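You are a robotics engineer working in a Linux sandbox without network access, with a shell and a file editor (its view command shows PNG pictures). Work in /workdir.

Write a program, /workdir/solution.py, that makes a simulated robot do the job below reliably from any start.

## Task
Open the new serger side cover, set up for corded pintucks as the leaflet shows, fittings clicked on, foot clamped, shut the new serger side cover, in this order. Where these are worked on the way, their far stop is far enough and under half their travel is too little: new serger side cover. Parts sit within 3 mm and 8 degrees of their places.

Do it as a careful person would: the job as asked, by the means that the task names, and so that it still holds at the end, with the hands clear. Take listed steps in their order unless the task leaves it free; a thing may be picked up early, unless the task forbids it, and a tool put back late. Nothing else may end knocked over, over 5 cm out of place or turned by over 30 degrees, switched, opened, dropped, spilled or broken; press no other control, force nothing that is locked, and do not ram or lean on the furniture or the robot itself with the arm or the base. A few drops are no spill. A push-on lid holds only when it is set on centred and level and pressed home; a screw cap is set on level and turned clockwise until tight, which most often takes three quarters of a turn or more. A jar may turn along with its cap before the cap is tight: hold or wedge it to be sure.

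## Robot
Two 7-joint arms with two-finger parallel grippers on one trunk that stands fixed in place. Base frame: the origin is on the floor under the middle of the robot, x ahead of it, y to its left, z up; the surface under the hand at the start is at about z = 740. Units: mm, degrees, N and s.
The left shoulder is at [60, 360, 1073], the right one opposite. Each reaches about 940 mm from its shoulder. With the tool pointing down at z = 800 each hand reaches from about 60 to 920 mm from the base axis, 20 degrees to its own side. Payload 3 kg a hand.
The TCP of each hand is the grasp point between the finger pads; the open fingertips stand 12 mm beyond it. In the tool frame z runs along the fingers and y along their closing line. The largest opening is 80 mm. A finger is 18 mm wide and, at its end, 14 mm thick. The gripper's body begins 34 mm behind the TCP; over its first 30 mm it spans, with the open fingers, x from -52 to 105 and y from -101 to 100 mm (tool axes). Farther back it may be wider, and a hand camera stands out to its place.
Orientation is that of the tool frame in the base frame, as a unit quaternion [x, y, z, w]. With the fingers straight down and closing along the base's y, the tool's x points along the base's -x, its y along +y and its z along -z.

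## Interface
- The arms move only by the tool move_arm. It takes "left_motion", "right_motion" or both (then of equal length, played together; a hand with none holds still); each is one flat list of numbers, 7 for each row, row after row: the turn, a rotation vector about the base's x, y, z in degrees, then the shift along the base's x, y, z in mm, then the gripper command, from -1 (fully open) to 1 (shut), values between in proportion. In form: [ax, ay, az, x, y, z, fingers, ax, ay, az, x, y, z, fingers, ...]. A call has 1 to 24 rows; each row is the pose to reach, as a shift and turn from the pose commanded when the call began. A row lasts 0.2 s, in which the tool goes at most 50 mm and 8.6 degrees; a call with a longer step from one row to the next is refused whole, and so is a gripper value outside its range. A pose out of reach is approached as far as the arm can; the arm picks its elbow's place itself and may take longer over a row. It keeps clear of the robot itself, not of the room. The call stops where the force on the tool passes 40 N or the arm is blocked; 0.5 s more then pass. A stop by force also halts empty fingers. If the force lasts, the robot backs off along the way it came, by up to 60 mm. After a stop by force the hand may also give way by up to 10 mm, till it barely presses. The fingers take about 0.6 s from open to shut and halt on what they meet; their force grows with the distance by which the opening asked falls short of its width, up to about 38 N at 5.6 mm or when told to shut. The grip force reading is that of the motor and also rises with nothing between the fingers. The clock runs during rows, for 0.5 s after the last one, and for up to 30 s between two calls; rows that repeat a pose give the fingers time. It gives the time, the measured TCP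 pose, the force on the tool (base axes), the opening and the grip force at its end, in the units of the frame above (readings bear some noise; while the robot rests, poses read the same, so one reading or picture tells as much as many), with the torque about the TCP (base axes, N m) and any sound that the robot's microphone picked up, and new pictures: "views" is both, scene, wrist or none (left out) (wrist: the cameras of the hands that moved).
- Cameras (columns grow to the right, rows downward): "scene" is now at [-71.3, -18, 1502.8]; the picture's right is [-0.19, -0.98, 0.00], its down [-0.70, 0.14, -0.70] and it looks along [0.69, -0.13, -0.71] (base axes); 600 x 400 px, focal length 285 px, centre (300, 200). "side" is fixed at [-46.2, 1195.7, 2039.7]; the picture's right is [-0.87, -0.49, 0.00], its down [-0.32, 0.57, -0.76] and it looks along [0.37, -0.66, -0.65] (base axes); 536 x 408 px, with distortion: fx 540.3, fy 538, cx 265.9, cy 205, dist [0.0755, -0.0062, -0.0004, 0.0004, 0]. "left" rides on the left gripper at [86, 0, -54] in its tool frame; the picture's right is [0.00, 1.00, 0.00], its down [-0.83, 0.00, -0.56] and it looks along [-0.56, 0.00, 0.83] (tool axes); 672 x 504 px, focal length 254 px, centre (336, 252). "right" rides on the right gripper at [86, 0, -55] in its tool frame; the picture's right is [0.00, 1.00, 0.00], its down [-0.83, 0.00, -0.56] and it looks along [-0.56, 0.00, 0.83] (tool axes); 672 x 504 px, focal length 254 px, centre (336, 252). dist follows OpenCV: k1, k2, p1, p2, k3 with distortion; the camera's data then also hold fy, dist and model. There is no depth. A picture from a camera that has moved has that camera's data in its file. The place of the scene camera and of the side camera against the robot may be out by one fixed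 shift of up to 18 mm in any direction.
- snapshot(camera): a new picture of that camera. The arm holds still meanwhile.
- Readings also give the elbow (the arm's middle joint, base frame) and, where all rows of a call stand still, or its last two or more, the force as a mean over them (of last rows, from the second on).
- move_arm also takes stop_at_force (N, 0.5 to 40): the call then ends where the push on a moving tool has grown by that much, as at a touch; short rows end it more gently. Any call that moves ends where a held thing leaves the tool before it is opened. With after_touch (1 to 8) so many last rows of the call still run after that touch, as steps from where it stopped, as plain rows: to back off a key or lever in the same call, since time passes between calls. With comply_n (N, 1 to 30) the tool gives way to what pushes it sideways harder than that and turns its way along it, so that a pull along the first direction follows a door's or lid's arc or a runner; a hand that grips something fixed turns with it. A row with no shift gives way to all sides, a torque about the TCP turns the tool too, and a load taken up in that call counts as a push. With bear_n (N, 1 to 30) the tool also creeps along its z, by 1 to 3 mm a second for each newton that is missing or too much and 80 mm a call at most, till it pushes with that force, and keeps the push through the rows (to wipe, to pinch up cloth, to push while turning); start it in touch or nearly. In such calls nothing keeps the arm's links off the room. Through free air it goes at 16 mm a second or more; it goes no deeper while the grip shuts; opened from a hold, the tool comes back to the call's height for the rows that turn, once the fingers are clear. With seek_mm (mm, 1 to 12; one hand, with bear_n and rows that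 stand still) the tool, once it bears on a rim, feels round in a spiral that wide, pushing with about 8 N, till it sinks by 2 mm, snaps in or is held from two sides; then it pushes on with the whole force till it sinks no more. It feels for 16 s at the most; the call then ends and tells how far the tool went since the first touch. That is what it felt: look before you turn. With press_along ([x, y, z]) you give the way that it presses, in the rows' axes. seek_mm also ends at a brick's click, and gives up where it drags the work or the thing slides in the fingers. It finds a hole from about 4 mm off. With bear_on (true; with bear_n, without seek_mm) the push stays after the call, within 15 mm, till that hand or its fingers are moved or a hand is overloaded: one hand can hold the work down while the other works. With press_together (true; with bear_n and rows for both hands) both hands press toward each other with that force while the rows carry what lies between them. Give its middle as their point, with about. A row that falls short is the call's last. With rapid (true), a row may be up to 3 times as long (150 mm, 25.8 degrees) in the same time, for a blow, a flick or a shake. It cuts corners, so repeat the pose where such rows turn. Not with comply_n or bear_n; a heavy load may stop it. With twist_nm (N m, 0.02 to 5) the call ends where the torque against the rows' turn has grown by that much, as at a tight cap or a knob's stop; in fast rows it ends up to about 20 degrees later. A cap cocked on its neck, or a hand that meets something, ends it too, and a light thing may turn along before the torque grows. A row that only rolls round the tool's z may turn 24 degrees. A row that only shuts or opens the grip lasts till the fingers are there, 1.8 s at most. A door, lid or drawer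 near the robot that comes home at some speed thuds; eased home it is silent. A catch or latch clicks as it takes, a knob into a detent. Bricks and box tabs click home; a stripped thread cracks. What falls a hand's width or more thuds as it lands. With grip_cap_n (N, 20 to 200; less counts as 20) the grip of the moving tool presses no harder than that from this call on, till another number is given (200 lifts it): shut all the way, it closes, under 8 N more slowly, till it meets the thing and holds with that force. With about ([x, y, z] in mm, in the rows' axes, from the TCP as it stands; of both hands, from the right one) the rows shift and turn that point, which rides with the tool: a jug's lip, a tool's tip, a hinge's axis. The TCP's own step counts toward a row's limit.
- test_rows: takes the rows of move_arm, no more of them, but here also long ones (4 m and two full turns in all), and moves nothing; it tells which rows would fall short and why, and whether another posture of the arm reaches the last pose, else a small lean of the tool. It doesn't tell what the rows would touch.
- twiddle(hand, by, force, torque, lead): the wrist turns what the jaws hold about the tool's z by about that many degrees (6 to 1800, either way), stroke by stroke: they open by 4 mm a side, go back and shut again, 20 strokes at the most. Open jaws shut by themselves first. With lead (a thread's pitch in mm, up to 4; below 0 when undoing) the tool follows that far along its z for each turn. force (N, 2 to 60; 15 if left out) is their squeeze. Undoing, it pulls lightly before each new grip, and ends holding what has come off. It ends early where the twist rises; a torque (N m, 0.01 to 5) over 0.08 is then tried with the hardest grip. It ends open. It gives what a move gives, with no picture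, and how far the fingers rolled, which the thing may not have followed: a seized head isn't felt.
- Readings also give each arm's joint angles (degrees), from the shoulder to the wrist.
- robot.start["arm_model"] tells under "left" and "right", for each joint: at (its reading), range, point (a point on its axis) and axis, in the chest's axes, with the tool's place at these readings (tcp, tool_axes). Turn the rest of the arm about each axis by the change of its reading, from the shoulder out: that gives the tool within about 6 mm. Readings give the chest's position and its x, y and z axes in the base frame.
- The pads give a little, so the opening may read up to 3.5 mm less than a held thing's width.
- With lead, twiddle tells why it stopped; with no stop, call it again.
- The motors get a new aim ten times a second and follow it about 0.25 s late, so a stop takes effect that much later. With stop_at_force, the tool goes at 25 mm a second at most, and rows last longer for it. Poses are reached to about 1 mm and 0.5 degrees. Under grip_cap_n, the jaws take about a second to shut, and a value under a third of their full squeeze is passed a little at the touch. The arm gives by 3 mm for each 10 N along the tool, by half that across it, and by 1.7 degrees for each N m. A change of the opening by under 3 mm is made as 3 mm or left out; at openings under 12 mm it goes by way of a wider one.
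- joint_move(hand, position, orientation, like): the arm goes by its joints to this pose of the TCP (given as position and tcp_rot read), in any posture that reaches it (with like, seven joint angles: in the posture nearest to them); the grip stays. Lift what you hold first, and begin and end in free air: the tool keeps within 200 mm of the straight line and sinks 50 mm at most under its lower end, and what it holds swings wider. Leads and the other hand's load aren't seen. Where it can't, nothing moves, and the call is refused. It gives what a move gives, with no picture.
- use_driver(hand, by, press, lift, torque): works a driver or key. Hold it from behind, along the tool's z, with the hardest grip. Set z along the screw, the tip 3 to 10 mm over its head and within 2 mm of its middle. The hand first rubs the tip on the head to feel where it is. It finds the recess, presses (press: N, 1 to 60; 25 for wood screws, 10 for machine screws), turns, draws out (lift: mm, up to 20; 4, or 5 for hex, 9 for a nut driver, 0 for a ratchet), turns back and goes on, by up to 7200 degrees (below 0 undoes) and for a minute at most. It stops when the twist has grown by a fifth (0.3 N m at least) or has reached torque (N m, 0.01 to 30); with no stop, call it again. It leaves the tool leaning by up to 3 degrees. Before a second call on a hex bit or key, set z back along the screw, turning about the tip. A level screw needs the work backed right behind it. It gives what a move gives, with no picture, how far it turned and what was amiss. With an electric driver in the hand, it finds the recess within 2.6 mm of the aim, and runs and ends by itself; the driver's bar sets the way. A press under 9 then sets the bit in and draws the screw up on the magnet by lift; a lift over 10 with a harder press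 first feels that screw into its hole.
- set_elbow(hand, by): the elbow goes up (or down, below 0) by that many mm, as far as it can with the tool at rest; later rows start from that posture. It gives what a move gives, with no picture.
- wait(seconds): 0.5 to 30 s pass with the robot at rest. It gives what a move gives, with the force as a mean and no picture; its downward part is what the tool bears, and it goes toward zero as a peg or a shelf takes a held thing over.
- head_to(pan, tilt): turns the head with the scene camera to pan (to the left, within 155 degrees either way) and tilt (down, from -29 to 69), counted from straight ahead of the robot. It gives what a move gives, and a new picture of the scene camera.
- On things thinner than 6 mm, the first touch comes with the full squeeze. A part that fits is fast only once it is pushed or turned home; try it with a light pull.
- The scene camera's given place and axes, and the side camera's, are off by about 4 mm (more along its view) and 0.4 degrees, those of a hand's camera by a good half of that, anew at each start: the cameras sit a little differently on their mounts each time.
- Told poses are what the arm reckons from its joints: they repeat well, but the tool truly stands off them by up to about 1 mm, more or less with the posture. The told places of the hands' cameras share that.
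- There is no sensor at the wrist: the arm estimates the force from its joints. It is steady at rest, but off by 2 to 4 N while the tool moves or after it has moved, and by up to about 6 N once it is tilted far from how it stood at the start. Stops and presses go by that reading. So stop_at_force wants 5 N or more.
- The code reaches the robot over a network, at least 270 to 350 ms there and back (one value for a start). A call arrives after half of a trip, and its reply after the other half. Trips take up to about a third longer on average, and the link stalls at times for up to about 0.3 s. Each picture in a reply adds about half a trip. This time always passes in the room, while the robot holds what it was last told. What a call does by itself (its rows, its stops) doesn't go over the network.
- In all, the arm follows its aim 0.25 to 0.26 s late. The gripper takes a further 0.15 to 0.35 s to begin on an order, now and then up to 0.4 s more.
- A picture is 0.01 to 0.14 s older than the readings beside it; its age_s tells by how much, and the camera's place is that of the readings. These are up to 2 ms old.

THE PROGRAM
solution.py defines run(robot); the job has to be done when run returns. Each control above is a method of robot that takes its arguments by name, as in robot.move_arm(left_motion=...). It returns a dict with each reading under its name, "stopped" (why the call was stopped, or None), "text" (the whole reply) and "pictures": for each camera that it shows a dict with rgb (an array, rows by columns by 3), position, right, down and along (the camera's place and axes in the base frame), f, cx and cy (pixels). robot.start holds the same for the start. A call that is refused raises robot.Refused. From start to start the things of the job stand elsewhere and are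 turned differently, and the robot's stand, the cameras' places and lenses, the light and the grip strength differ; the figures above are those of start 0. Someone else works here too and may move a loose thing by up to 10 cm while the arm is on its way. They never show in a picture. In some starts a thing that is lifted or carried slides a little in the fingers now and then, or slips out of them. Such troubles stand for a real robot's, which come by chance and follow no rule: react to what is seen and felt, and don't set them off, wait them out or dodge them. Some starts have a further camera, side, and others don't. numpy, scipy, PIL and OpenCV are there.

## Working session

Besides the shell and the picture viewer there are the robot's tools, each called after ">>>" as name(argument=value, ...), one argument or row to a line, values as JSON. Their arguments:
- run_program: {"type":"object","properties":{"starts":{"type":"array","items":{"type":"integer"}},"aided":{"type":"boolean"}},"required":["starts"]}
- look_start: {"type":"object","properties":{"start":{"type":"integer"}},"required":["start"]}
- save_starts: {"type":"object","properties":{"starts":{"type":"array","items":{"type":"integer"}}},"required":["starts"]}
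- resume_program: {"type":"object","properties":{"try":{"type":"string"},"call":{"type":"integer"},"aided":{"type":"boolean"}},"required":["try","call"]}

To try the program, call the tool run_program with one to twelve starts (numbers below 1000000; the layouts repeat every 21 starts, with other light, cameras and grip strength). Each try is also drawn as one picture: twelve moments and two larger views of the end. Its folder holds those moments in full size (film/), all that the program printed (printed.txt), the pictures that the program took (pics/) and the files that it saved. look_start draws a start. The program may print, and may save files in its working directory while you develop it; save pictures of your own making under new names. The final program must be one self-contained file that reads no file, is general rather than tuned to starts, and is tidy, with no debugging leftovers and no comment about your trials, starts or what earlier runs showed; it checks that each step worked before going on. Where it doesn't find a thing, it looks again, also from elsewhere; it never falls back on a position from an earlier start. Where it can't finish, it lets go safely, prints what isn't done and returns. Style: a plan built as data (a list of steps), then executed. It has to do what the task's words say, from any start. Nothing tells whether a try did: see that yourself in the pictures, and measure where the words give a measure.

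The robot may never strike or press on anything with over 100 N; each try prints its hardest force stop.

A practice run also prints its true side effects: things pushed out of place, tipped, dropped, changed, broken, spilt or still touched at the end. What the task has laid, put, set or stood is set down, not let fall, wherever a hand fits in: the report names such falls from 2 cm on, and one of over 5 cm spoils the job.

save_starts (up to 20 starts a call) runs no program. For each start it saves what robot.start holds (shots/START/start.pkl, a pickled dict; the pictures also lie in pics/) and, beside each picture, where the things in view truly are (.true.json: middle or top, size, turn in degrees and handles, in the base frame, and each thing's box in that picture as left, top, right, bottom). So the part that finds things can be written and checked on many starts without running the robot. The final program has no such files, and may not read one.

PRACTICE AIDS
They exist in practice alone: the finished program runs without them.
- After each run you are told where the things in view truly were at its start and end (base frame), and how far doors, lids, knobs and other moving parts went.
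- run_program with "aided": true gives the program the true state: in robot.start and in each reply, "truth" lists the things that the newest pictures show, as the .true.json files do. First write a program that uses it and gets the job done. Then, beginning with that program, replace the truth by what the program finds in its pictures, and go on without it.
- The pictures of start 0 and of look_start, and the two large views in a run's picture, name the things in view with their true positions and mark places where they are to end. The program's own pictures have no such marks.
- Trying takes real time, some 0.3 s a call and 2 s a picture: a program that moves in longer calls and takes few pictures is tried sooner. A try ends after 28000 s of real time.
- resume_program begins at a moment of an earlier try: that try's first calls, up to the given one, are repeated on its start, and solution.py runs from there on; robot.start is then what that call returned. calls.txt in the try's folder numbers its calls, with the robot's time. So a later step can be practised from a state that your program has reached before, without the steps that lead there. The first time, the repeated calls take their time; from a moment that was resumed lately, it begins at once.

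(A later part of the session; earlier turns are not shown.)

```bash
cd /workdir && cat src/e_eye.py src/f_fit.py src/f_mount.py src/g_parts.py
```

```text
# ---------------------------------------------------------------- seeing

COLOURS = {"red": (0.70, 0.25, 0.26), "orange": (0.52, 0.25, 0.09), "yellow": (0.56, 0.45, 0.11),
           "blue": (0.15, 0.30, 0.43), "purple": (0.17, 0.08, 0.25), "wood": (0.80, 0.63, 0.47)}
DARKEST = {"grey": 0.54, "black": 0.25}


class View:
    """A picture from a hand's camera."""

    def __init__(self, hand, picture):
        axes = np.array([picture[name] for name in ("right", "down", "along")], float).T
        self.hand, self.told = hand, Pose(hand.pose.at(HAND_CAMERA.p), Rotation.from_matrix(axes).as_matrix())
        self.pose, self.tool, self.gap = self.told @ hand.correction, hand.pose, hand.gap
        self.focal, self.centre = picture["f"], vec(picture["cx"], picture["cy"]) - 0.5
        self.raw = np.asarray(picture["rgb"], np.uint8)
        self.clear = self.uncovered(hand.gap)
        shown = self.raw[self.clear][::7].astype(np.float32)
        sums = shown.sum(1)
        self.white = np.median(shown[sums >= np.percentile(sums, 75)], axis=0)
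        self.masks = {}

    def uncovered(self, gap):
        """Where the hand's own fingers and body don't hide the room."""
        mask = np.ones(self.raw.shape[:2], np.uint8)
        pieces = [corners((-20, -40, -40), (21, 40, -33))]
        for side in (1, -1):
            pad = corners((-10, -1, -7), (10, 15, 13))
            shank = np.vstack([corners((-11, 4, -7), (11, 15, -5)), corners((-12, 10, -36), (12, 29, -30))])
            pieces += [(piece + (0, gap / 2, 0)) * (1, side, 1) for piece in (pad, shank)]
        for piece in pieces:
            local = HAND_CAMERA.local(piece)
            pixels = local[:, :2] / local[:, 2:] * self.focal + self.centre
            cv2.fillConvexPoly(mask, cv2.convexHull(pixels.round().astype(np.int32)), 0)
        mask[int(self.centre[1] + 0.8 * self.focal):] = 0
        return cv2.erode(mask, np.ones((5, 5), np.uint8), borderValue=0) > 0

    def project(self, points):
        """The pixels of points; those behind the camera fall far outside the picture."""
        local = self.pose.local(points)
        depth = local[..., 2:]
        return np.where(depth > 10, local[..., :2] / np.maximum(depth, 10) * self.focal + self.centre, -1e4)

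    def rays(self, pixels):
        flat = (np.asarray(pixels, float) - self.centre) / self.focal
        return unit(np.concatenate([flat, np.ones_like(flat[..., :1])], -1) @ self.pose.R.T)

    def at_height(self, pixels, z):
        rays = self.rays(pixels)
        return self.pose.p + rays * (z - self.pose.p[2]) / np.minimum(rays[..., 2:], -1e-3)

    def shows(self, pixels, mask=None):
        """Whether the pixels lie in the uncovered part of the picture, or in a mask."""
        rows, columns = self.clear.shape
        column, row = np.moveaxis(np.clip(pixels + 0.5, 0, (columns - 1, rows - 1)).astype(int), -1, 0)
        return (self.clear if mask is None else mask)[row, column]

    def tinted(self, colour, points):
        """Whether the picture has a colour where these points would be."""
        if colour not in self.masks:
            self.masks[colour] = looks(self.raw / self.white, colour) & self.clear
        return self.shows(self.project(points), self.masks[colour])

    def colours(self, pixels):
        """The colours at rows of pixels, as shares of white."""
        return cv2.remap(self.raw, np.float32(pixels), None, cv2.INTER_LINEAR) / self.white


def strength(rgb, colour):
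    """How much of a colour there is: about 1 on it and 0 beside it, in proportion where they mix."""
    if colour in DARKEST:
        return rgb.mean(-1) * -1.6
    chroma = vec(*COLOURS[colour]) - np.mean(COLOURS[colour])
    return rgb @ (chroma / (chroma @ chroma))


def looks(rgb, colour, leeway=1.0):
    """Which of the colours could be this one, in any light or shade."""
    hsv = cv2.cvtColor(np.float32(rgb).reshape(1, -1, 3), cv2.COLOR_RGB2HSV).reshape(rgb.shape)
    hue, saturation, value = np.moveaxis(hsv, -1, 0)
    if colour in DARKEST:
        return (value < DARKEST[colour] * leeway) & (saturation * value < 0.08 * leeway)
    own_hue, own_saturation, _ = cv2.cvtColor(np.float32([[COLOURS[colour]]]), cv2.COLOR_RGB2HSV)[0, 0]
    spread = 12 if own_hue < 60 or colour == "red" else 30
    return ((np.abs(wrapped(hue - own_hue)) < spread * leeway) & (saturation * value > 0.05 / leeway) &
            (saturation > 0.5 * own_saturation / leeway ** 2) & (saturation < 1.55 * own_saturation * leeway))


# ---------------------------------------------------------------- fitting shapes to pictures

def depth_in(polygon, pixels):
    """How far inside a convex outline the pixels lie."""
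    along = unit(np.roll(polygon, -1, 0) - polygon)
    return ((pixels[:, None] - polygon) * (along[:, ::-1] * (-1, 1))).sum(-1).min(1)


class Shape:
    """How a thing looks: convex pieces (colour, corners), the upper ones last, and straight edges.

    The colour "any" stands for an outline of either contrast; a piece without a colour only hides others.
    """

    def __init__(self, pieces=(), edges=()):
        self.pieces = [(colour, np.array(points, float)) for colour, points in pieces]
        self.edges = np.array(edges, float).reshape(-1, 2, 3)
        self.tints = {colour: np.vstack([points for own, points in self.pieces if own == colour])
                      for colour, _ in self.pieces if colour not in (None, "any")}
        self.middle = np.vstack([*self.tints.values()] or [Z]).mean(0) * (1, 1, 0)

    def outline(self, view, pose):
        """For each piece: its colour, points on the outline, and the way out in the picture."""
        hulls = []
        for colour, points in self.pieces:
            pixels = view.project(pose.at(points))
            if pixels.min() < -5e3:
                return
            order = cv2.convexHull(np.float32(pixels), returnPoints=False)[:, 0]
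            edge_on = np.ptp(points[:, 2]) == 0 and unit(pose.local(view.pose.p) - points[0])[2] < 0.2
            if len(order) > 2 and not edge_on:
                hulls.append((colour, points[order], pixels[order]))
        for k, (colour, points, _) in enumerate(hulls):
            if colour:
                spots, normals = self.along(view, pose, points, np.roll(points, -1, 0))
                pixels, free = view.project(pose.at(spots)), np.ones(len(spots), bool)
                for j, (other, _, polygon) in enumerate(hulls):
                    if j > k or j < k and other == colour:
                        free &= depth_in(polygon, pixels + normals) < -0.3
                yield colour, spots[free], normals[free]
        if len(self.edges):
            yield ("any", *self.along(view, pose, self.edges[:, 0], self.edges[:, 1]))

    @staticmethod
    def along(view, pose, a, b):
        """Evenly spaced points on the lines from a to b, with the lines' normals in the picture."""
        runs = view.project(pose.at(b)) - view.project(pose.at(a))
        lengths = np.linalg.norm(runs, axis=1)
        lengths[lengths > 2000] = 0
        ends = np.cumsum(lengths)
        count = int(np.clip(ends[-1] / 2, 12, 240)) if ends[-1] > 6 else 0
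        at = (np.arange(count) + 0.5) / max(count, 1) * ends[-1]
        line = np.searchsorted(ends, at)
        share = 1 - (ends[line] - at) / lengths[line]
        return a[line] + (b - a)[line] * share[:, None], unit(runs[line])[:, ::-1] * (1, -1)


def edges_near(view, colour, pixels, normals, reach):
    """How far along each normal the edge of a colour lies, and whether there is a clear one."""
    steps = np.arange(-reach - 2, reach + 2.1, 0.5)
    rgb = view.colours(pixels[:, None] + normals[:, None] * steps[:, None])
    if colour == "any":
        amount = rgb.mean(-1)
        drop = np.abs(amount[:, :-4] - amount[:, 4:]) / (amount.mean(1, keepdims=True) + 0.03)
    else:
        amount = strength(rgb, colour)
        drop = amount[:, :-4] - amount[:, 4:]
    steps, each = steps[2:-2], np.arange(len(pixels))
    peaks = np.where(drop >= ndimage.maximum_filter1d(drop, 3, axis=1), drop, 0)
    best = 2 + np.argmax((np.minimum(peaks, 0.3 + 0.3 * peaks) * (1 - 0.4 * (steps / reach) ** 2))[:, 2:-2], 1)
    window = np.stack([drop[each, best + k] for k in range(-2, 3)], 1)
    weights = np.maximum(window - 0.6 * window[:, 2:3], 1e-6)
    clear = peaks[each, best] > 0.09
    if colour != "any":
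        clear &= looks(rgb[each, best - 1], colour, 1.5)
    return steps[best] + weights @ np.arange(-1, 1.1, 0.5) / weights.sum(1), clear


def fit(views, shape, pose, leeway, axes=np.eye(3), reaches=(6, 3, 2, 1.5)):
    """Moves a shape onto its outline in the views.

    The leeway says how far it may shift along, and turn about, each of the axes. Returns the pose
    and, for each view that should show it, the share of the outline that was found.
    """
    leeway, start, x = vec(*leeway), pose, np.zeros(6)

    def moved(by):
        return Pose(start.p + axes @ (by * leeway)[:3], from_vector(axes @ (by * leeway)[3:]) @ start.R)
    for reach in reaches:
        pose, nudged = moved(x), [moved(x + 1e-3 * e) for e in np.eye(6)]
        slopes, offsets, shares = [np.empty((0, 6))], [np.empty(0)], []
        for view in views:
            found = shown = whole = 0
            for colour, spots, normals in shape.outline(view, pose):
                pixels = view.project(pose.at(spots))
                seen = view.shows(pixels + 2 * normals) & view.shows(pixels - 2 * normals)
                whole += len(seen)
                if seen.any():
                    spots, normals, pixels = spots[seen], normals[seen], pixels[seen]
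                    offset, clear = edges_near(view, colour, pixels, normals, reach)
                    slope = np.stack([((view.project(p.at(spots)) - pixels) * normals).sum(1) for p in nudged], 1)
                    slopes.append(slope[clear] * 1e3)
                    offsets.append(offset[clear])
                    found, shown = found + (clear & (np.abs(offset) < 1.2)).sum(), shown + len(clear)
            if shown > 0.3 * whole:
                shares.append(found / shown)
        slope, offset, step = np.vstack(slopes), np.concatenate(offsets), np.zeros(6)
        for scale in (reach, reach / 2, reach / 4, reach / 4):
            weighted = slope.T / (1 + ((offset - slope @ step) / scale) ** 2)
            step = np.linalg.solve(weighted @ slope + np.eye(6), weighted @ offset - x)
        x = x + step
    return moved(x), shares


def support(shares):
    """One figure for how well a fit held: other things may hide the shape in half of the views."""
    return float(np.mean(sorted(shares)[len(shares) // 2:])) if shares else 0.0


def best_fit(views, shape, starts, leeway, **options):
    """The best of the fits from several starts: (support, pose)."""
    pose, shares = max((fit(views, shape, start, leeway, **options) for start in starts),
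                       key=lambda pair: sum(pair[1]) / (len(pair[1]) + 0.2))
    return support(shares), pose


def likely(views, shape, attitude, places, count):
    """Those of the places where the views best show a shape's colours, and others round them."""
    scores, size = np.zeros(len(places)), 22.0
    for colour, points in shape.tints.items():
        points = attitude.at(points) - attitude.at(shape.middle) * (1, 1, 0)
        middle, radius = points.mean(0), np.ptp(points[:, :2], axis=0).max() / 2
        inner = middle + 0.6 * (points[::len(points) // 6 + 1] - middle)
        outer = rings((1.2 * radius + 4, points[:, 2].min()), count=6) + middle * (1, 1, 0)
        total, weights = np.zeros(len(places)), np.full(len(places), 0.25 * len(views))
        for view in views:
            seen = np.flatnonzero(view.shows(view.project(places + middle)))
            inside, outside = (view.tinted(colour, places[seen, None] + probes).mean(1) for probes in (inner, outer))
            total[seen] += inside - outside
            weights[seen] += 1
        scores, size = scores + total / weights / len(shape.tints), max(size, radius)
    best = []
    while len(best) < count and scores.max(initial=0) > 0.04:
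        near = np.linalg.norm(places - places[np.argmax(scores)], axis=1) < size
        best.append(np.average(places, axis=0, weights=near * np.maximum(scores - 0.6 * scores.max(), 0)))
        scores[near] = 0
    return best


def search(views, shape, attitudes, places, leeway, count=6):
    """The best fits of a shape, in any of its attitudes, over the places: (support, pose), the best first."""
    found = []
    for place in likely(views, shape, attitudes[0], places, count):
        near = sorted((view for view in views if view.shows(view.project(place + attitudes[0].p))),
                      key=lambda view: np.linalg.norm(view.pose.p - place))[:6]
        close = any(np.linalg.norm(view.pose.p - place - attitudes[0].p) < 250 for view in near)
        poses = [level(0, 0, 0, yaw) @ pose for pose in attitudes for yaw in ((-10, 0, 10) if close and leeway[5] else (0,))]
        poses = [pose.shifted(place - pose.at(shape.middle) * (1, 1, 0)) for pose in poses]
        score, pose = best_fit(near, shape, poses, leeway, reaches=(8, 5, 3, 2, 1.5))
        if all(np.linalg.norm(pose.p - other.p) > 12 for _, other in found):
            found.append((score, pose))
    return sorted(found, key=lambda pair: -pair[0])


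# ---------------------------------------------------------------- how the cameras sit on the hands

PAD_EDGES = np.array([[(9, 1, 8.8), (9, 8, 8.8)], [(9, 9.35, 7), (9, 9.35, -4)],
                      [(7, 9.35, -5.15), (-7, 9.35, -5.15)], [(-9, 1, -5.85), (-9, 8, -5.85)]])


def matches(views):
    """Pixels that show the same spots, for each pair of views that share enough of them."""
    sift, matcher = cv2.SIFT_create(1500, contrastThreshold=0.015, enable_precise_upscale=True), cv2.BFMatcher()
    features, found = [], []
    for view in views:
        spots, codes = sift.detectAndCompute(cv2.cvtColor(view.raw, cv2.COLOR_RGB2GRAY), np.uint8(view.clear))
        if len(spots) > 8:
            features.append((view, np.array([spot.pt for spot in spots]), codes))
    for (a, spots_a, codes_a), (b, spots_b, codes_b) in itertools.combinations(features, 2):
        pairs = np.array([(best.queryIdx, best.trainIdx) for best, second in matcher.knnMatch(codes_a, codes_b, k=2)
                          if best.distance < 0.75 * second.distance], int).reshape(-1, 2)
        here, there = spots_a[pairs[:, 0]], spots_b[pairs[:, 1]]
        near = np.abs(passing(a, here, b, there)) < 4
        if near.sum() >= 6 and np.linalg.norm(a.pose.p - b.pose.p) > 25:
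            found.append((a, here[near], b, there[near]))
    return found


def passing(a, here, b, there):
    """By how many pixels the rays of two views miss each other."""
    base, rays_a, rays_b = b.pose.p - a.pose.p, a.rays(here), b.rays(there)
    spread = np.sum(np.cross(base, rays_a) ** 2 + np.cross(base, rays_b) ** 2, 1)
    return a.focal * np.cross(rays_a, rays_b) @ base / np.sqrt(spread + 1e-9)


def shift_by_fingers(hand, views):
    """Where the camera sits, going by the edges of the open fingers' pads in its views."""
    own = [view for view in views if view.hand is hand]
    still = copy.copy(own[0])
    still.raw, still.clear = np.uint8(np.median([view.raw for view in own], axis=0)), np.ones_like(still.clear)
    still.pose = HAND_CAMERA @ hand.correction
    pad = PAD_EDGES + (0, still.gap / 2, 0)
    seen, shares = fit([still], Shape(edges=np.vstack([pad, pad * (1, -1, 1)])), Pose((0, 0, 0)), (5, 5, 5, 0, 0, 0),
                       reaches=(8, 4, 2, 2))
    return hand.correction.p - seen.p @ HAND_CAMERA.R if support(shares) > 0.6 else None


def calibrate(hands, views):
    """Finds how each camera sits on its hand. Returns the matches that it went by."""
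    found, shifts = matches(views), [None] * len(hands)

    def misses(x):
        for hand, shift, six in zip(hands, shifts, x.reshape(-1, 6)):
            hand.correction = Pose(six[:3] if shift is None else shift, from_vector(six[3:] / 10))
        for view in views:
            view.pose = view.told @ view.hand.correction
        return np.concatenate([x * 0.1] + [passing(*match) for match in found])
    x = np.zeros(6 * len(hands))
    for _ in range(2):
        x = least_squares(misses, x, loss="cauchy", f_scale=0.3).x
        misses(x)
        shifts = [shift_by_fingers(hand, views) for hand in hands]
    misses(x)
    return found


# ---------------------------------------------------------------- the serger and its parts

BED, DECK, PIN_TOP, MAST_TOP = 855.0, 949.0, 1010.0, 1144.0
PINS = [(153.0, -186.7), (153.0, -258.8), (147.7, -335.0), (54.7, -339.8)]
MAST = (98.0, -278.8)
HINGE, COVER_TRAVEL = vec(0, 0, 758), 55.0
LEVER_PIVOT, LEVER_TRAVEL = vec(0.3, 36, 912), 50.0
SERGER_BODY = {
    "bed": Block((-130, -184, TABLE), (126, -58, BED)),
    "pillar": Block((-38, -308, TABLE), (173, -183, DECK)),
    "door handle": Block((-46, -300, 866), (-36, -284, 902)),
    "head": Block((-34, -308, 920), (75, 31, 1016), 38),
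    "thread guides": Block((70, -308, 940), (83, -120, 998)),
    "face": Block((-34, -58, 903), (74, 31, 975), 6),
    "take-up": Block((-42, -56, 908), (-30, -24, 1005), 3),
    "needle housing": Block((-39, -80, 922), (-15, -59, 950)),
    "needle": Block((-38, -80, 880), (25, -60, 925)),
    "slider": Block((-42, -126, 950), (-30, -102, 968)),
    "selector": Block((-44, -262, 955), (-30, -240, 975)),
    "dial": Block((-30, -329, 940), (14, -305, 984), 21),
    "feed lever": Block((-33, -331, 802), (1, -305, 815)),
    "handwheel": Block((50, -332, 786), (118, -305, 854), 33),
    "deck": Block((21, -364, 893), (191, -149, DECK)),
    "lever": Block((-30, 28, 886), (8, 44, 921)),
    "mast": Post((*MAST, DECK), MAST_TOP - DECK, 6.5),
    **{f"pin {k}": Post((*pin, DECK), PIN_TOP - DECK, 6.5, 3) for k, pin in enumerate(PINS)}}
COVER_BODY = {
    "cover wall": Block((-125, -8, -6), (126, 2, 96)),
    "cover top": Block((-129, -58, 88), (126, 2, 96)),
    "cover front": Block((-122, -58, 0), (-80, 0, 96)),
    "cover back": Block((116, -58, 0), (126, 0, 96)),
    "cover handle": Block((-51, 0, 79), (-9, 9, 87))}
BED_EDGES = [[(*a, BED), (*b, BED)] for a, b in [
    ((-129.9, -62), (-129.9, -170)), ((-115, -183.8), (-40, -183.8)), ((-35.1, -92), (-35.1, -178)),
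    ((-80, -87), (-40, -87)), ((-82.7, -60), (-82.7, -85))]]
COVER_EDGES = [[(-129.9, -15, 97), (-129.9, -52, 97)], [(-115, 1.3, 97), (-45, 1.3, 97)]]
DECK_EDGES = [[(*a, DECK), (*b, DECK)] for a, b in [
    ((190.8, -165), (190.8, -345)), ((40, -364.3), (175, -364.3)), ((100, -148.7), (175, -148.7))]]
LABEL = ("red", corners((-31.2, -92, 948.5), (-31.2, -61, 972)))
UPRIGHTS = [("any", rings((6.3, DECK), (3, PIN_TOP)) + (*pin, 0)) for pin in PINS] + [
    ("any", rings((5, DECK), (5, 1108)) + (*MAST, 0)), ("any", rings((6.5, 1108), (6.5, MAST_TOP)) + (*MAST, 0))]
SERGER = Shape([LABEL, *UPRIGHTS], BED_EDGES + DECK_EDGES + list(np.add(COVER_EDGES, HINGE)))


class Kind:
    """A sort of part: how it looks, the room that it takes, and where it is gripped.

    Its origin is in the middle of its underside. The pads reach down to `low` over that and close to `gap`.
    """

    def __init__(self, pieces, body, low=0.0, gap=0.0, rests=(TABLE, BED), is_round=True, leeway=None):
        self.shape, self.body, self.rests, self.is_round = Shape(pieces), body, rests, is_round
        self.low, self.gap, self.opening = low, gap, max(gap + 12, 26)
        self.balls = np.vstack([solid.balls() for solid in body])
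        self.leeway = leeway or (10, 10, 0, 0, 0, 0 if is_round else 15)

    def attitudes(self, height):
        return [level(0, 0, height, yaw) for yaw in range(0, 1 if self.is_round else 360, 30)]

    def grasp(self, base, azimuth, tilt):
        """The tool's pose with the middle of its pads over the base."""
        height = self.low + 9 * (math.cos(math.radians(tilt)) + abs(math.sin(math.radians(tilt))))
        return placed(pointing(azimuth, tilt), base + height * Z, PAD_MIDDLE)


def cone_kind(colour):
    return Kind([(colour, rings((26.3, 8), (17, 103))), (None, rings((12, 103), (12, 112))),
                 ("black", rings((5, 112)))],
                [Post((0, 0, 0), 103, 27.5, 17), Post((0, 0, 103), 9, 12)], 82, 38)


HOLDER = Kind([("grey", rings((25, 0), (25, 3))), ("grey", rings((17, 3), (12.5, 44))), ("black", rings((7, 44)))],
              [Post((0, 0, 0), 3, 25), Post((0, 0, 3), 41, 17, 12.5)], 30, 25.5)
REEL = Kind([("purple", rings((19, 3), (19, 33))), ("any", rings((21, 33), (21, 36))), ("black", rings((7, 36)))],
            [Post((0, 0, 0), 36, 21)], 26, 41)
CAP = Kind([("red", rings((17, 0), (17, 3))), ("red", rings((10, 3), (10, 12)))],
           [Post((0, 0, 0), 3, 17), Post((0, 0, 3), 9, 10)], 4.2, 19)
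FOOT = Kind([("any", np.vstack([corners((-9.3, -8, 0), (9.3, 16, 2.4)), corners((-9.3, -20.8, 5), (9.3, -20.8, 6.6))])),
             ("orange", corners((-8.5, 14.2, 4.9), (8.5, 20.1, 4.9)))],
            [Block((-9.3, -21, 0), (9.3, 21, 8))], 0, 18, (760.0, TABLE, BED), False)
GUIDE = Kind([("orange", np.vstack([corners((-5, -5.7, 2), (15, 5.7, 2)), corners((-1, -5.7, 5.4), (8.5, 5.7, 5.4))])),
              ("orange", corners((-15, -6, 0), (15, 6, 2))),
              ("orange", rings((4.9, -4.3), (4.9, 4.3))[:, (0, 2, 1)] + (4, 0, 10.3))],
             [Block((-15, -6, 0), (15, 6, 3)), Block((-1, -5, 3), (9, 5, 15))], 2.8, 9, (756.0, TABLE, BED), False)
BAR = Kind([("any", rings((3, 56), (3, 170))), ("any", corners((-88, -7, 170), (170, 7, 177)))],
           [Post((0, 0, 0), 169, 3), Block((-89, -8, 168), (171, 21, 179))], 85, 5.3,
           is_round=False, leeway=(1, 1, 0, 0.5, 0.5, 3))
STAND = Kind([("wood", corners((-45, -35, 10), (45, 35, 10))), ("any", corners((-50, -40, 0), (50, 40, 10))),
              (None, rings((12, 10), (12, 65)))],
             [Block((-50, -40, 0), (50, 40, 10)), Post((0, 0, 10), 55, 12)], is_round=False)


class Part:
    """A part, where it was last seen, and whether it is still to be fitted."""

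    def __init__(self, name, kind):
        self.name, self.kind, self.pose, self.loose = name, kind, None, True

    def solids(self):
        return [solid.moved(self.pose) for solid in self.kind.body]
```

```bash
cd /workdir && cat src/h_bench.py src/i_stance.py
```

```text
# ---------------------------------------------------------------- what stands where

REACH = (vec(150, -1100), vec(1150, 900))
SURE = 0.62


def around(centre, radius, spacing):
    places = grid(centre[:2] - radius, centre[:2] + radius, spacing).reshape(-1, 3)
    return places[np.linalg.norm((places - centre)[:, :2], axis=1) <= radius]


def crossings(found):
    """The points in the room that matched pixels show."""
    points = [np.empty((0, 3))]
    for a, here, b, there in found:
        rays_a, rays_b = a.rays(here), b.rays(there)
        across = np.cross(rays_a, rays_b)
        good = (np.abs(passing(a, here, b, there)) < 0.6) & (np.linalg.norm(across, axis=1) > 0.15)
        depths = np.sum(np.cross(b.pose.p - a.pose.p, rays_b) * across, 1) / (np.sum(across ** 2, 1) + 1e-9)
        points.append((a.pose.p + rays_a * depths[:, None])[good & (depths > 0)])
    return np.vstack(points)


class Bench:
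    """The serger, its parts and all else on the table, as last seen."""

    def __init__(self):
        kinds = {"guide": GUIDE, "foot": FOOT, "reel": REEL, "cap": CAP, "bar": BAR, "stand": STAND,
                 **{f"holder {k}": HOLDER for k in (1, 2, 3)},
                 **{f"{colour} cone": cone_kind(colour) for colour in ("orange", "yellow", "blue")}}
        self.parts = {name: Part(name, kind) for name, kind in kinds.items()}
        self.serger, self.cover, self.clutter, self.bare = None, 0.0, [], None

    def cover_frame(self, angle):
        return self.serger @ Pose(HINGE, turn(X, -angle))

    def things(self):
        """The solids of everything, by name."""
        things = {"table": [Block((*REACH[0], TABLE - 40), (*REACH[1], TABLE))], "clutter": self.clutter}
        if self.serger:
            things.update({name: [solid.moved(self.serger)] for name, solid in SERGER_BODY.items()})
            things.update({name: [solid.moved(self.cover_frame(self.cover))] for name, solid in COVER_BODY.items()})
        return {**things, **{name: part.solids() for name, part in self.parts.items() if part.pose}}

    def solids(self, *without):
        return [solid for name, solids in self.things().items() if name not in without for solid in solids]

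    def named(self, *names):
        return [solid for name, solids in self.things().items() if name in names for solid in solids]

    def lacking(self, parts):
        other = copy.copy(self)
        other.parts = {name: part for name, part in self.parts.items() if part not in parts}
        return other

    def spot_of(self, part):
        if part.kind is BAR:
            return Spot(part.pose, ("stand", "table"), 75)
        return Spot(part.pose, ("table",), 160) if part.pose.p[2] < BED - 5 else Spot(part.pose, ("bed",), 12)

    def seat(self, pin, height):
        """The spot on one of the pins, over whatever is on it already."""
        pose = self.serger @ level(*PINS[pin], height)
        below = [name for name, part in self.parts.items()
                 if not part.loose and np.linalg.norm((part.pose.p - pose.p)[:2]) < 10]
        return Spot(pose, (f"pin {pin}", "deck", *below), PIN_TOP + 10 - height)

    def free_places(self, low, high, wanted, avoid=()):
        """Places on bare table between two corners, the free ones near the wanted one first."""
        places = grid(low, high, 20).reshape(-1, 3) + TABLE * Z
        points = self.serger.at(places)
        bare = ndimage.map_coordinates(self.bare, (points[:, :2] - REACH[0]).T / 10, order=1)
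        room = clearance([*self.solids("table"), *avoid], np.c_[points + 30 * Z, 0 * bare][:, None], 110.0)
        scores = np.minimum(3 * bare, room) - 0.1 * np.linalg.norm(places[:, :2] - wanted, axis=1)
        return points[np.argsort(-scores)][:12]

    def find_serger(self, views):
        """From its red label, with its front turned any way toward the robot."""
        label, rough = Shape([LABEL]), Shape([LABEL], SERGER.edges)
        for place in likely(views, label, level(0, 0, 0), grid(*REACH, 5).reshape(-1, 3), 8):
            starts = [placed(turn(Z, yaw), place, label.middle) for yaw in range(-72, 73, 8)]
            _, pose = best_fit(views, rough, starts, (10, 10, 0, 0, 0, 5), reaches=(10, 6, 3))
            pose, shares = fit(views, SERGER, pose, (5, 5, 0, 0, 0, 2))
            if support(shares) > SURE:
                self.serger = pose
                return

    def find(self, part, views, places):
        """Looks for a part over the places, where no other one is known to be. True if it is there."""
        kind = part.kind
        if kind is BAR:
            return self.find_bar(views, places)
        others = [other.pose.p for other in self.parts.values() if other.pose and other is not part]
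        on_bed = clearance(self.named("bed"), np.c_[places + (BED - 20) * Z, 0 * places[:, 0]][:, None]) < 0
        for height in kind.rests:
            spots = places[on_bed == (height == BED)]
            for score, pose in search(views, kind.shape, kind.attitudes(height), spots, kind.leeway):
                if score > SURE and all(np.linalg.norm(pose.p - other) > 20 for other in others):
                    part.pose = pose
                    return True
        return False

    def find_bar(self, views, places):
        """The bar is in the wooden stand that it rises from, its arms along the stand's length."""
        for _, stand in search(views, STAND.shape, STAND.attitudes(TABLE)[:6], places, STAND.leeway, 10):
            starts = [stand @ level(0, 0, 10, yaw) for yaw in (0, 180)]
            score, pose = best_fit(views, BAR.shape, starts, BAR.leeway, reaches=(4, 3, 2, 2))
            if score > SURE:
                self.parts["bar"].pose, self.parts["stand"].pose = pose, stand
                return True
        return False

    def find_all(self, views):
        """Looks for whatever hasn't been found yet. Returns the names of what is still missing."""
        if self.serger is None:
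            self.find_serger(views)
        if self.serger is None:
            return ["serger"]
        guide = self.parts["guide"]
        for part in self.parts.values():
            areas = [(self.serger.at((0, -200, 0)), radius, 5) for radius in (560, 800)]
            if part.kind is FOOT:
                areas = [(guide.pose.p, radius, 2.5) for radius in (80, 180) if guide.pose]
            if part.pose is None and part.kind is not STAND:
                any(self.find(part, views, around(*area)) for area in areas)
        return [name for name, part in self.parts.items() if part.pose is None]

    def lies_open(self, part, view):
        """Whether a view should show the part, if it is still where it was."""
        points = part.pose.at(np.vstack([points for _, points in part.kind.shape.pieces]))
        sight = np.linspace(view.pose.p, points.mean(0), 40)[:-1]
        return (view.shows(view.project(points)).mean() > 0.85 and np.linalg.norm(sight[0] - sight[-1]) < 450 and
                clearance(self.solids(part.name, "table", "stand", "clutter"), np.c_[sight, 0 * sight[:, 0]]) > 6)

    def measure(self, part, views, reaches=(12, 6, 3, 2, 2)):
        """Fits a part anew where it was last seen. False if it isn't there."""
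        pose, shares = fit(views, part.kind.shape, part.pose, part.kind.leeway, reaches=reaches)
        if support(shares) > SURE:
            part.pose = pose
        return support(shares) > SURE

    def review(self, view):
        """Follows up the loose parts that a view no longer shows in their places. Returns their names."""
        moved = []
        for part in self.parts.values():
            if part.loose and part.pose and part.kind.is_round and self.lies_open(part, view):
                before = part.pose
                if not self.measure(part, [view]) and not self.find(part, [view], around(before.p, 130, 4)):
                    if max(view.tinted(colour, before.at(0.7 * points + 0.3 * points.mean(0))).mean()
                           for colour, points in part.kind.shape.tints.items() if colour != "black") < 0.15:
                        part.pose = None
                if part.pose is None or np.linalg.norm(part.pose.p - before.p) > 6:
                    moved.append(part.name)
                else:
                    part.pose = before
        return moved

    def map_clutter(self, views, found):
        """Maps what else stands on the table: by where no bare top is seen, and by matched pixels."""
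        cells, known = grid(*REACH, 10), self.solids("table", "clutter")
        levels = TABLE + np.arange(0, 230, 12.0)
        points = cells[:, :, None] + levels[:, None] * Z
        bare, filled = np.zeros((2, *points.shape[:-1]))
        for view in views:
            free = np.uint8(view.clear)
            for solid in known:
                pixels = view.project(solid.corners())
                if pixels.min() > -5e3:
                    cv2.fillConvexPoly(free, cv2.convexHull(np.int32(pixels)), 0)
            rgb = view.raw / view.white
            plain = (rgb.min(-1) > 0.45) & (np.ptp(rgb, axis=-1) < 0.2 * rgb.max(-1))
            pixels = view.project(points)
            bare += view.shows(pixels, plain & (free > 0))
            filled += view.shows(pixels, ~plain & (free > 0))
        table = ndimage.binary_opening((bare[..., 0] >= 2) & (bare[..., 0] > 2 * filled[..., 0]), iterations=2)
        hidden = bare[..., 0] + filled[..., 0] < 2
        top = ndimage.binary_fill_holes(ndimage.binary_closing(table | hidden, iterations=4))
        stacked = np.cumprod((filled >= 2) & (filled > 2.5 * bare), -1).sum(-1) * ndimage.binary_erosion(top)
        heights = ndimage.grey_dilation(np.where(stacked > 3, TABLE + 12.0 * stacked, 0), 3)
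        spots = crossings(found)
        spots = spots[(spots[:, 2] > TABLE + 25) & (spots[:, 2] < MAST_TOP) &
                      ((spots[:, :2] > REACH[0]) & (spots[:, :2] < REACH[1])).all(1)]
        spots = spots[clearance(known, np.c_[spots, 0 * spots[:, 0]][:, None]) > 20]
        spots = spots[cKDTree(spots).query_ball_point(spots, 30, return_length=True) >= 6]
        printed = np.zeros_like(heights)
        np.maximum.at(printed, tuple(np.int32((spots[:, :2] - REACH[0]) / 10 + 0.5).T), spots[:, 2] + 25)
        disc = np.linalg.norm(grid((-3, -3), (3, 3), 1), axis=-1) < 3.3
        beside_known = clearance(known, np.dstack([cells + (TABLE + 20) * Z, 0 * heights])[..., None, :], 60.0) < 50
        heights = np.maximum(heights * ~beside_known, ndimage.grey_dilation(printed, footprint=disc))
        self.clutter, self.bare = [Relief(cells, heights)], ndimage.distance_transform_edt(table, 10)


# ---------------------------------------------------------------- choosing how to carry a round part

ROOMY, GOOD = 12.0, 6.0
TILTS = (0, 10, -10, 20, -20, 30, -30, 40, -40, 50, -50, 60, -60)
LEVEL_TILTS = (-78, 78, -86, 70, -70)
BED_STOP = (-90, -138, BED)


class Spot:
    """A place where a part stands or is to stand, the things it rests on there, and the lift that frees it."""

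    def __init__(self, pose, ground, rise, short=0.0):
        self.pose, self.ground, self.rise, self.short = pose, ground, rise, short

    def raised(self, by):
        """The same for a part that slides down the last bit by itself, where no hand fits in."""
        return Spot(self.pose.shifted(by * Z), self.ground, self.rise - by, by)


class Stance:
    """A hand at a spot: its pose, the shifts by which it comes and goes with the part, and the one without."""

    def __init__(self, score, hand, spot, pose, loaded, empty):
        self.score, self.hand, self.spot, self.pose, self.loaded, self.empty = score, hand, spot, pose, loaded, empty


class Chooser:
    """Finds the roomiest way to carry a part, as the bench stands now."""

    def __init__(self, bench, hands):
        self.bench, self.hands = bench, hands
        self.stance, self.ways_off = functools.cache(self.stance), functools.cache(self.ways_off)

    def ways_off(self, kind, spot, name):
        """Rows of shifts that free a part, the plainest first: straight up, or first aside along the table."""
        if spot.ground != ("table",):
            return [[spot.rise * Z]]
        balls, solids = carried(kind.balls, spot.pose), self.bench.solids(name, *spot.ground)
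        ways = []
        for aside in [0 * Z, *rings((20, 4), (45, 4), (80, 4), (130, 4), count=12)]:
            way = [aside, aside + spot.rise * Z][not aside.any():]
            room = clearance(solids, swept(balls, shifts_along(way)), ROOMY)
            if room.min() > min(room[0], GOOD) - 1:
                ways.append((min(room[-8:].min(), GOOD) - 0.03 * np.linalg.norm(aside), way))
        return [way for _, way in sorted(ways, key=lambda pair: -pair[0])]

    def stance(self, hand, kind, spot, tilt, name=None):
        """The roomiest stance with this tilt that the arm can take, or None. A name says that the part is there."""
        rolls = sorted(range(-170, 171, 5), key=abs)
        poses = [kind.grasp(spot.pose.p, hand.middle + roll, tilt) for roll in rolls]
        poses = [pose for pose in poses if hand.chain.spare(pose) > 2]
        if not poses:
            return None
        solids, ground = self.bench.solids(name, *spot.ground), self.bench.named(*spot.ground)
        own = hand_balls(kind.opening)
        bodies = np.array([carried(own, pose) for pose in poses])
        bounds = np.min([clearance(solids, bodies, ROOMY), 4 * clearance(ground, bodies, ROOMY),
                         [hand.chain.spare(pose) for pose in poses]], axis=0)
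        out, best, least = 55.0 if spot.rise > 100 else max(55.0, spot.rise), None, 2.0
        for k in np.argsort(-bounds.round(), kind="stable"):
            if bounds[k] < least + 0.5:
                break
            pose, back = poses[k], -poses[k].R[:, 2]

            def roomiest(ways):
                found = (0.0, None)
                for way in ways:
                    room = min(clearance(solids, swept(bodies[k], shifts_along(way)), ROOMY).min(), bounds[k],
                               hand.chain.spare(pose.shifted(way[-1])))
                    found = (room, way) if room > found[0] else found
                    if room > bounds[k] - 2:
                        break
                return found
            without, empty = roomiest([[out * Z]] * (abs(tilt) < 65) + [[out * back]] * (tilt != 0))
            if without <= least:
                continue
            ways = self.ways_off(kind, spot, name)
            with_part, loaded = roomiest(ways[:4] + [way for way in ways[4:] if tilt and
                                                     abs(wrapped(heading(way[0]) - heading(back))) < 25])
            palm = clearance(self.bench.named(name), swept(bodies[k, :len(PALM)], np.outer((0, 0.5, 1), empty[0])))
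            score = min(with_part, without, 2 * palm.min())
            if score > least:
                score = min(score, hand.arm_room(solids + ground, [pose.shifted(by) for by in (*empty, 0 * Z, *loaded)]))
            if score > least:
                best, least = Stance(score, hand, spot, pose, loaded, empty[0]), score
        return best

    def carry(self, part, source, target):
        """The best single carry, as (score, [(stance to take it, stance to leave it)])."""
        best = (0.0, [])
        for tilt in LEVEL_TILTS if part.kind is BAR else TILTS:
            cost = 0.0 if part.kind is BAR else 0.04 * abs(tilt)
            for hand in self.hands:
                if best[0] >= ROOMY - cost - 1:
                    return best
                leave = self.stance(hand, part.kind, target, tilt)
                if leave and leave.score - cost > best[0]:
                    take = self.stance(hand, part.kind, source, tilt, part.name)
                    if take and min(take.score, leave.score) - cost > best[0]:
                        best = min(take.score, leave.score) - cost, [(take, leave)]
        return best

    def carries(self, parts, target):
        """The best way to bring one of the parts to the target, in one carry or by way of a stop: (score, part, legs)."""
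        sources = {part: self.bench.spot_of(part) for part in parts}
        targets, stops = [target], [None]
        if parts[0].kind is not BAR:
            stops += [Spot(self.bench.serger @ level(*BED_STOP), ("bed",), 12), *self.table_spots(parts)[:1]]
        if parts[0].kind is HOLDER:
            targets += [target.raised(8), target.raised(17)]
        best = (0.0, parts[0], [])
        for goal, stop, (part, source) in itertools.product(targets, stops, sources.items()):
            if best[0] >= GOOD and part is parts[0]:
                break
            if stop is None:
                score, legs = self.carry(part, source, goal)
            elif np.linalg.norm(stop.pose.p - source.pose.p) > 60:
                last = self.carry(part, stop, goal)
                first = self.carry(part, source, stop) if 0.85 * last[0] > best[0] else (0, [])
                score, legs = 0.85 * min(first[0], last[0]), first[1] + last[1]
            else:
                continue
            if score > best[0]:
                best = score, part, legs
        return best

    def table_spots(self, parts):
        """Free spots to the right of the serger, well away from the parts."""
        away = [Post(part.pose.p, 100, 130) for part in parts]
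        return [Spot(Pose(place), ("table",), 160)
                for place in self.bench.free_places((-320, -700), (260, -200), (-80, -470), away)]

    def next_move(self, parts, target):
        """The part to carry next and its legs: one of the parts, or a neighbour that has to make room for it."""
        score, part, legs = self.carries(parts, target)
        neighbours = sorted((other for other in self.bench.parts.values()
                             if other.loose and other.kind.is_round and other not in parts),
                            key=lambda other: np.linalg.norm(other.pose.p - part.pose.p))[:4]
        for group in [[other] for other in neighbours] + [neighbours] if score < GOOD / 2 and neighbours else ():
            if Chooser(self.bench.lacking(group), self.hands).carries(parts, target)[0] > score + 2:
                for other, spot in itertools.product(group, self.table_spots(parts)[:4]):
                    room, aside = self.carry(other, self.bench.spot_of(other), spot)
                    if room > GOOD / 2:
                        return other, aside
        if score <= 0:
            raise Trouble(f"no hand can bring the {part.name} to its place")
        return part, legs
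```

```bash
cd /workdir && cat src/j_work.py
```

```text
# ---------------------------------------------------------------- the moves that the steps are made of

OUTLOOKS = {
    "left": [(430, 330, 1220, -10, 8), (380, 90, 1200, 15, 22), (620, 230, 1220, 20, -20), (620, 440, 1200, -60, 10),
             (680, 300, 1200, -105, -8)],
    "right": [(430, -450, 1220, 5, 8), (380, -190, 1200, -5, 22), (660, -380, 1220, -30, -20),
              (560, -750, 1200, -20, 10), (620, -620, 1200, 60, 10), (700, -500, 1200, 105, -8)]}


class Hold:
    """A part in a hand: how it lies in the tool's frame, as last seen by the hand's own camera."""

    def __init__(self, hand, part):
        self.hand, self.part, self.gap, self.source = hand, part, hand.gap, part.pose
        self.pose = hand.pose.inverse() @ part.pose
        if part.kind is not BAR:
            self.pose.p[1] -= hand.pose.local(part.pose.at(part.kind.low * Z))[1]
        self.seen = self.see(hand.look(), self.pose)
        hand.load, part.pose = carried(part.kind.balls, self.pose), None

    def see(self, view, start):
        tool, shape = self.hand.pose, self.part.kind.shape
        score, pose = best_fit([view], shape, [tool @ start.shifted(by * tool.R[2]) for by in (0, -5)],
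                               (3, 0.5, 3, 0.5, 5, 0.5), axes=tool.R, reaches=(12, 8, 4, 2, 2))
        return tool.inverse() @ pose if score > 0.5 else None

    def check(self):
        """Follows up any slide in the fingers. Returns the view that it went by."""
        view, tool = self.hand.look(), self.hand.pose
        if self.hand.gap < self.gap / 2:
            raise Trouble(f"the {self.part.name} has slipped out of the fingers")
        seen = self.seen and self.see(view, self.seen)
        if seen:
            points = self.part.kind.balls[:, :3]
            before, now = (view.project(tool.at(pose.at(points))) for pose in (self.seen, seen))
            if np.median(np.linalg.norm(now - before, axis=1)[view.shows(before)]) > 2:
                self.pose, self.seen = seen @ self.seen.inverse() @ self.pose, seen
        return view

    def tool_for(self, base, R):
        """The tool's pose, turned about as given, that stands the part upright on a point."""
        lean = np.cross(R @ self.pose.R[:, 2], Z)
        angle = math.degrees(math.asin(np.linalg.norm(lean)))
        return placed(turn(unit(lean), min(angle, 10)) @ R if angle > 1 else R, base, self.pose.p)


class Worker:
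    """Both hands at the bench."""

    def __init__(self, robot):
        self.rig, self.bench, self.hold = Rig(robot), Bench(), None
        self.left, self.right, self.parts = self.rig.left, self.rig.right, self.bench.parts

    def on_serger(self, u, v, z, azimuth, tilt, tip=PAD_TIP):
        return self.bench.serger @ placed(pointing(azimuth, tilt), vec(u, v, z), tip)

    def other(self, hand):
        return self.right if hand is self.left else self.left

    def obstacles(self, hand, *without):
        return self.bench.solids(*without) + [self.other(hand).bulk()]

    def handiest(self, way):
        """The hand whose arm takes a way most easily."""
        return max((self.left, self.right), key=lambda hand: max(
            (merit for merit, *_ in hand.postures_for(self.bench.solids(), way)), default=-np.inf))

    def try_travel(self, hand, goal, then=()):
        """Goes to a pose from which the ones after it can be reached. False if there is no way."""
        solids = self.obstacles(hand)
        route = hand.plan(solids, goal, then)
        if route:
            hand.take_route(solids, route)
        return route is not None

    def park(self, hand):
        if np.linalg.norm(hand.pose.p - hand.home.p) > 10 and not self.try_travel(hand, hand.home):
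            raise Trouble(f"the {hand.side} hand finds no way back")

    def travel(self, hand, goal, then=()):
        self.park(self.other(hand))
        if not self.try_travel(hand, goal, then):
            raise Trouble(f"the {hand.side} hand finds no way")

    def open_to(self, hand, opening):
        """Sets the opening of the empty hand; at its home, if there is no room for that where it is."""
        if opening > hand.gap and clearance(self.obstacles(hand), carried(hand_balls(opening), hand.pose)) < 3:
            self.park(hand)
        if opening != hand.opening:
            hand.grip(opening)

    def look_round(self, *hands):
        """Views of the table from above."""
        views = []
        for hand in hands:
            self.open_to(hand, OPEN)
            self.park(self.other(hand))
            for *place, azimuth, tilt in OUTLOOKS[hand.side]:
                if self.try_travel(hand, Pose(place, pointing(azimuth, tilt))):
                    views.append(hand.look())
        return views

    def review(self, view):
        moved = self.bench.review(view)
        if moved:
            raise Trouble(f"no longer in its place: {', '.join(moved)}")
        return view

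    def approach(self, hand, part, pose, off, then=()):
        """Brings the empty hand to a shift off its pose at a part. Measures the part anew on the way.

        Returns by how much the part stands off its expected place.
        """
        entry, before, views = pose.shifted(off), part.pose, []
        self.park(self.other(hand))
        if any(self.try_travel(hand, far, [entry, pose]) for far in (entry.shifted(90 * Z), entry.shifted(1.5 * off))):
            views.append(self.review(hand.look()))
        self.travel(hand, entry, [pose, *then])
        views.append(self.review(hand.look()))
        if not self.bench.measure(part, views[-1:]) or not self.bench.measure(part, views, (3, 2, 2)):
            part.pose = None
            raise Trouble(f"the {part.name} isn't where it was")
        if np.linalg.norm(part.pose.p - before.p) > 6:
            raise Trouble(f"the {part.name} has moved")
        return part.pose.p - before.p

    @contextlib.contextmanager
    def reaching_in(self, hand, *way_out):
        """However the work inside ends, the hand opens as before and comes out, unless it has taken a part."""
        opening = hand.opening
        try:
            yield
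        finally:
            if self.hold is None:
                hand.grip(opening)
                hand.go(*(way_out or [hand.aim.backed(45)]), step=10)

    def close_on(self, hand, what, gap):
        hand.grip(0)
        if abs(hand.gap - gap) > 0.1 * gap + 2:
            raise Trouble(f"the fingers have missed the {what}")

    def take(self, hand, part, pose, gap=None):
        """Goes the last bit to a part and grips it."""
        with self.reaching_in(hand, hand.aim):
            if hand.touch(pose, 6, 9) > 3:
                raise Trouble(f"something is in the way to the {part.name}")
            self.close_on(hand, part.name, gap or part.kind.gap)
            self.hold = Hold(hand, part)

    def let_go(self, opening, *way_out):
        hand, part = self.hold.hand, self.hold.part
        part.pose, hand.load, self.hold = hand.pose @ self.hold.pose, NO_LOAD, None
        hand.grip(opening)
        hand.must_go(*way_out, step=10)

    def set_down(self, goal, height=20.0, slack=3.0):
        """Lowers the held part from over its place till it stands. Returns how high it has come to rest."""
        hand = self.hold.hand
        hand.go_exactly(goal.shifted(height * Z), step=10)
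        hand.touch(goal.shifted(-slack * Z), 4 if height > 20 else 2)
        return hand.pose.p[2] - goal.p[2]

    def feel_in(self, goal, height):
        """Feels round for the hole that the held part has missed, and lowers it to the goal."""
        hand = self.hold.hand
        hand.play([hand.aim] * 2, bear_n=10, seek_mm=5, press_along=[0, 0, -1])
        hand.aim = hand.pose
        goal = Pose((*hand.pose.p[:2], goal.p[2]), goal.R)
        if hand.pose.p[2] - goal.p[2] < height - 1.5:
            hand.touch(goal.shifted(-3 * Z))
        return hand.pose.p[2] - goal.p[2]

    def carry(self, part, take, leave, snaps=False):
        """Takes a part by one stance and leaves it by another."""
        hand, spot = take.hand, leave.spot
        self.open_to(hand, part.kind.opening)
        pose = take.pose.shifted(part.pose.p - take.spot.pose.p)
        pose = pose.shifted(self.approach(hand, part, pose, take.empty, [pose.shifted(by) for by in take.loaded]))
        self.take(hand, part, pose)
        hand.must_go(*[pose.shifted(by) for by in take.loaded], step=12)
        way_in = [leave.pose.shifted(by) for by in reversed(leave.loaded)]
        self.travel(hand, way_in[0], way_in[1:] + [leave.pose])
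        self.hold.check()
        goal = self.hold.tool_for(spot.pose.p, leave.pose.R)
        for by in leave.loaded[:0:-1]:
            hand.must_go(goal.shifted(by), goal.shifted(leave.loaded[0]), step=12)
        on_pin = spot.ground[0] not in ("table", "bed")
        height = self.set_down(goal, spot.rise - 4 if on_pin else 10, 0 if spot.short else 3)
        if on_pin and height > 6:
            height = self.feel_in(goal, height)
        if height > 6:
            hand.go(goal.shifted(spot.rise * Z), step=10)
            raise Trouble(f"the {part.name} doesn't go down")
        snapped = snaps and hand.press()
        self.let_go(part.kind.opening, hand.pose.shifted(leave.empty))
        if part.kind.is_round:
            part.pose = Pose(spot.pose.p - spot.short * Z)
            self.confirm(hand, part, part.pose)
        return snapped

    def confirm(self, hand, part, place, tolerance=4.0):
        """Looks whether a part that has just been let go stands at a place; if need be, again from higher up."""
        for _ in range(2):
            part.pose = place
            if self.bench.measure(part, [hand.look()]) and np.linalg.norm(part.pose.p - place.p) < tolerance:
                return
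            part.pose = place
            self.try_travel(hand, hand.aim.shifted(50 * Z))
        part.pose = None
        raise Trouble(f"the {part.name} doesn't stand where it was put")

    def recover(self):
        """After a trouble: frees the hands, and finds again what has been lost sight of."""
        if self.hold:
            hand, part, source = self.hold.hand, self.hold.part, self.hold.source
            if hand.gap > self.hold.gap / 2:
                goal = source @ self.hold.pose.inverse()
                self.travel(hand, goal.shifted(80 * Z), [goal])
                self.set_down(goal)
                self.let_go(part.kind.opening, goal.backed(55))
                part.pose = source
            hand.load, self.hold = NO_LOAD, None
        if self.bench.serger and any(part.pose is None for part in self.parts.values()):
            self.bench.find_all(self.look_round(self.left, self.right))
```

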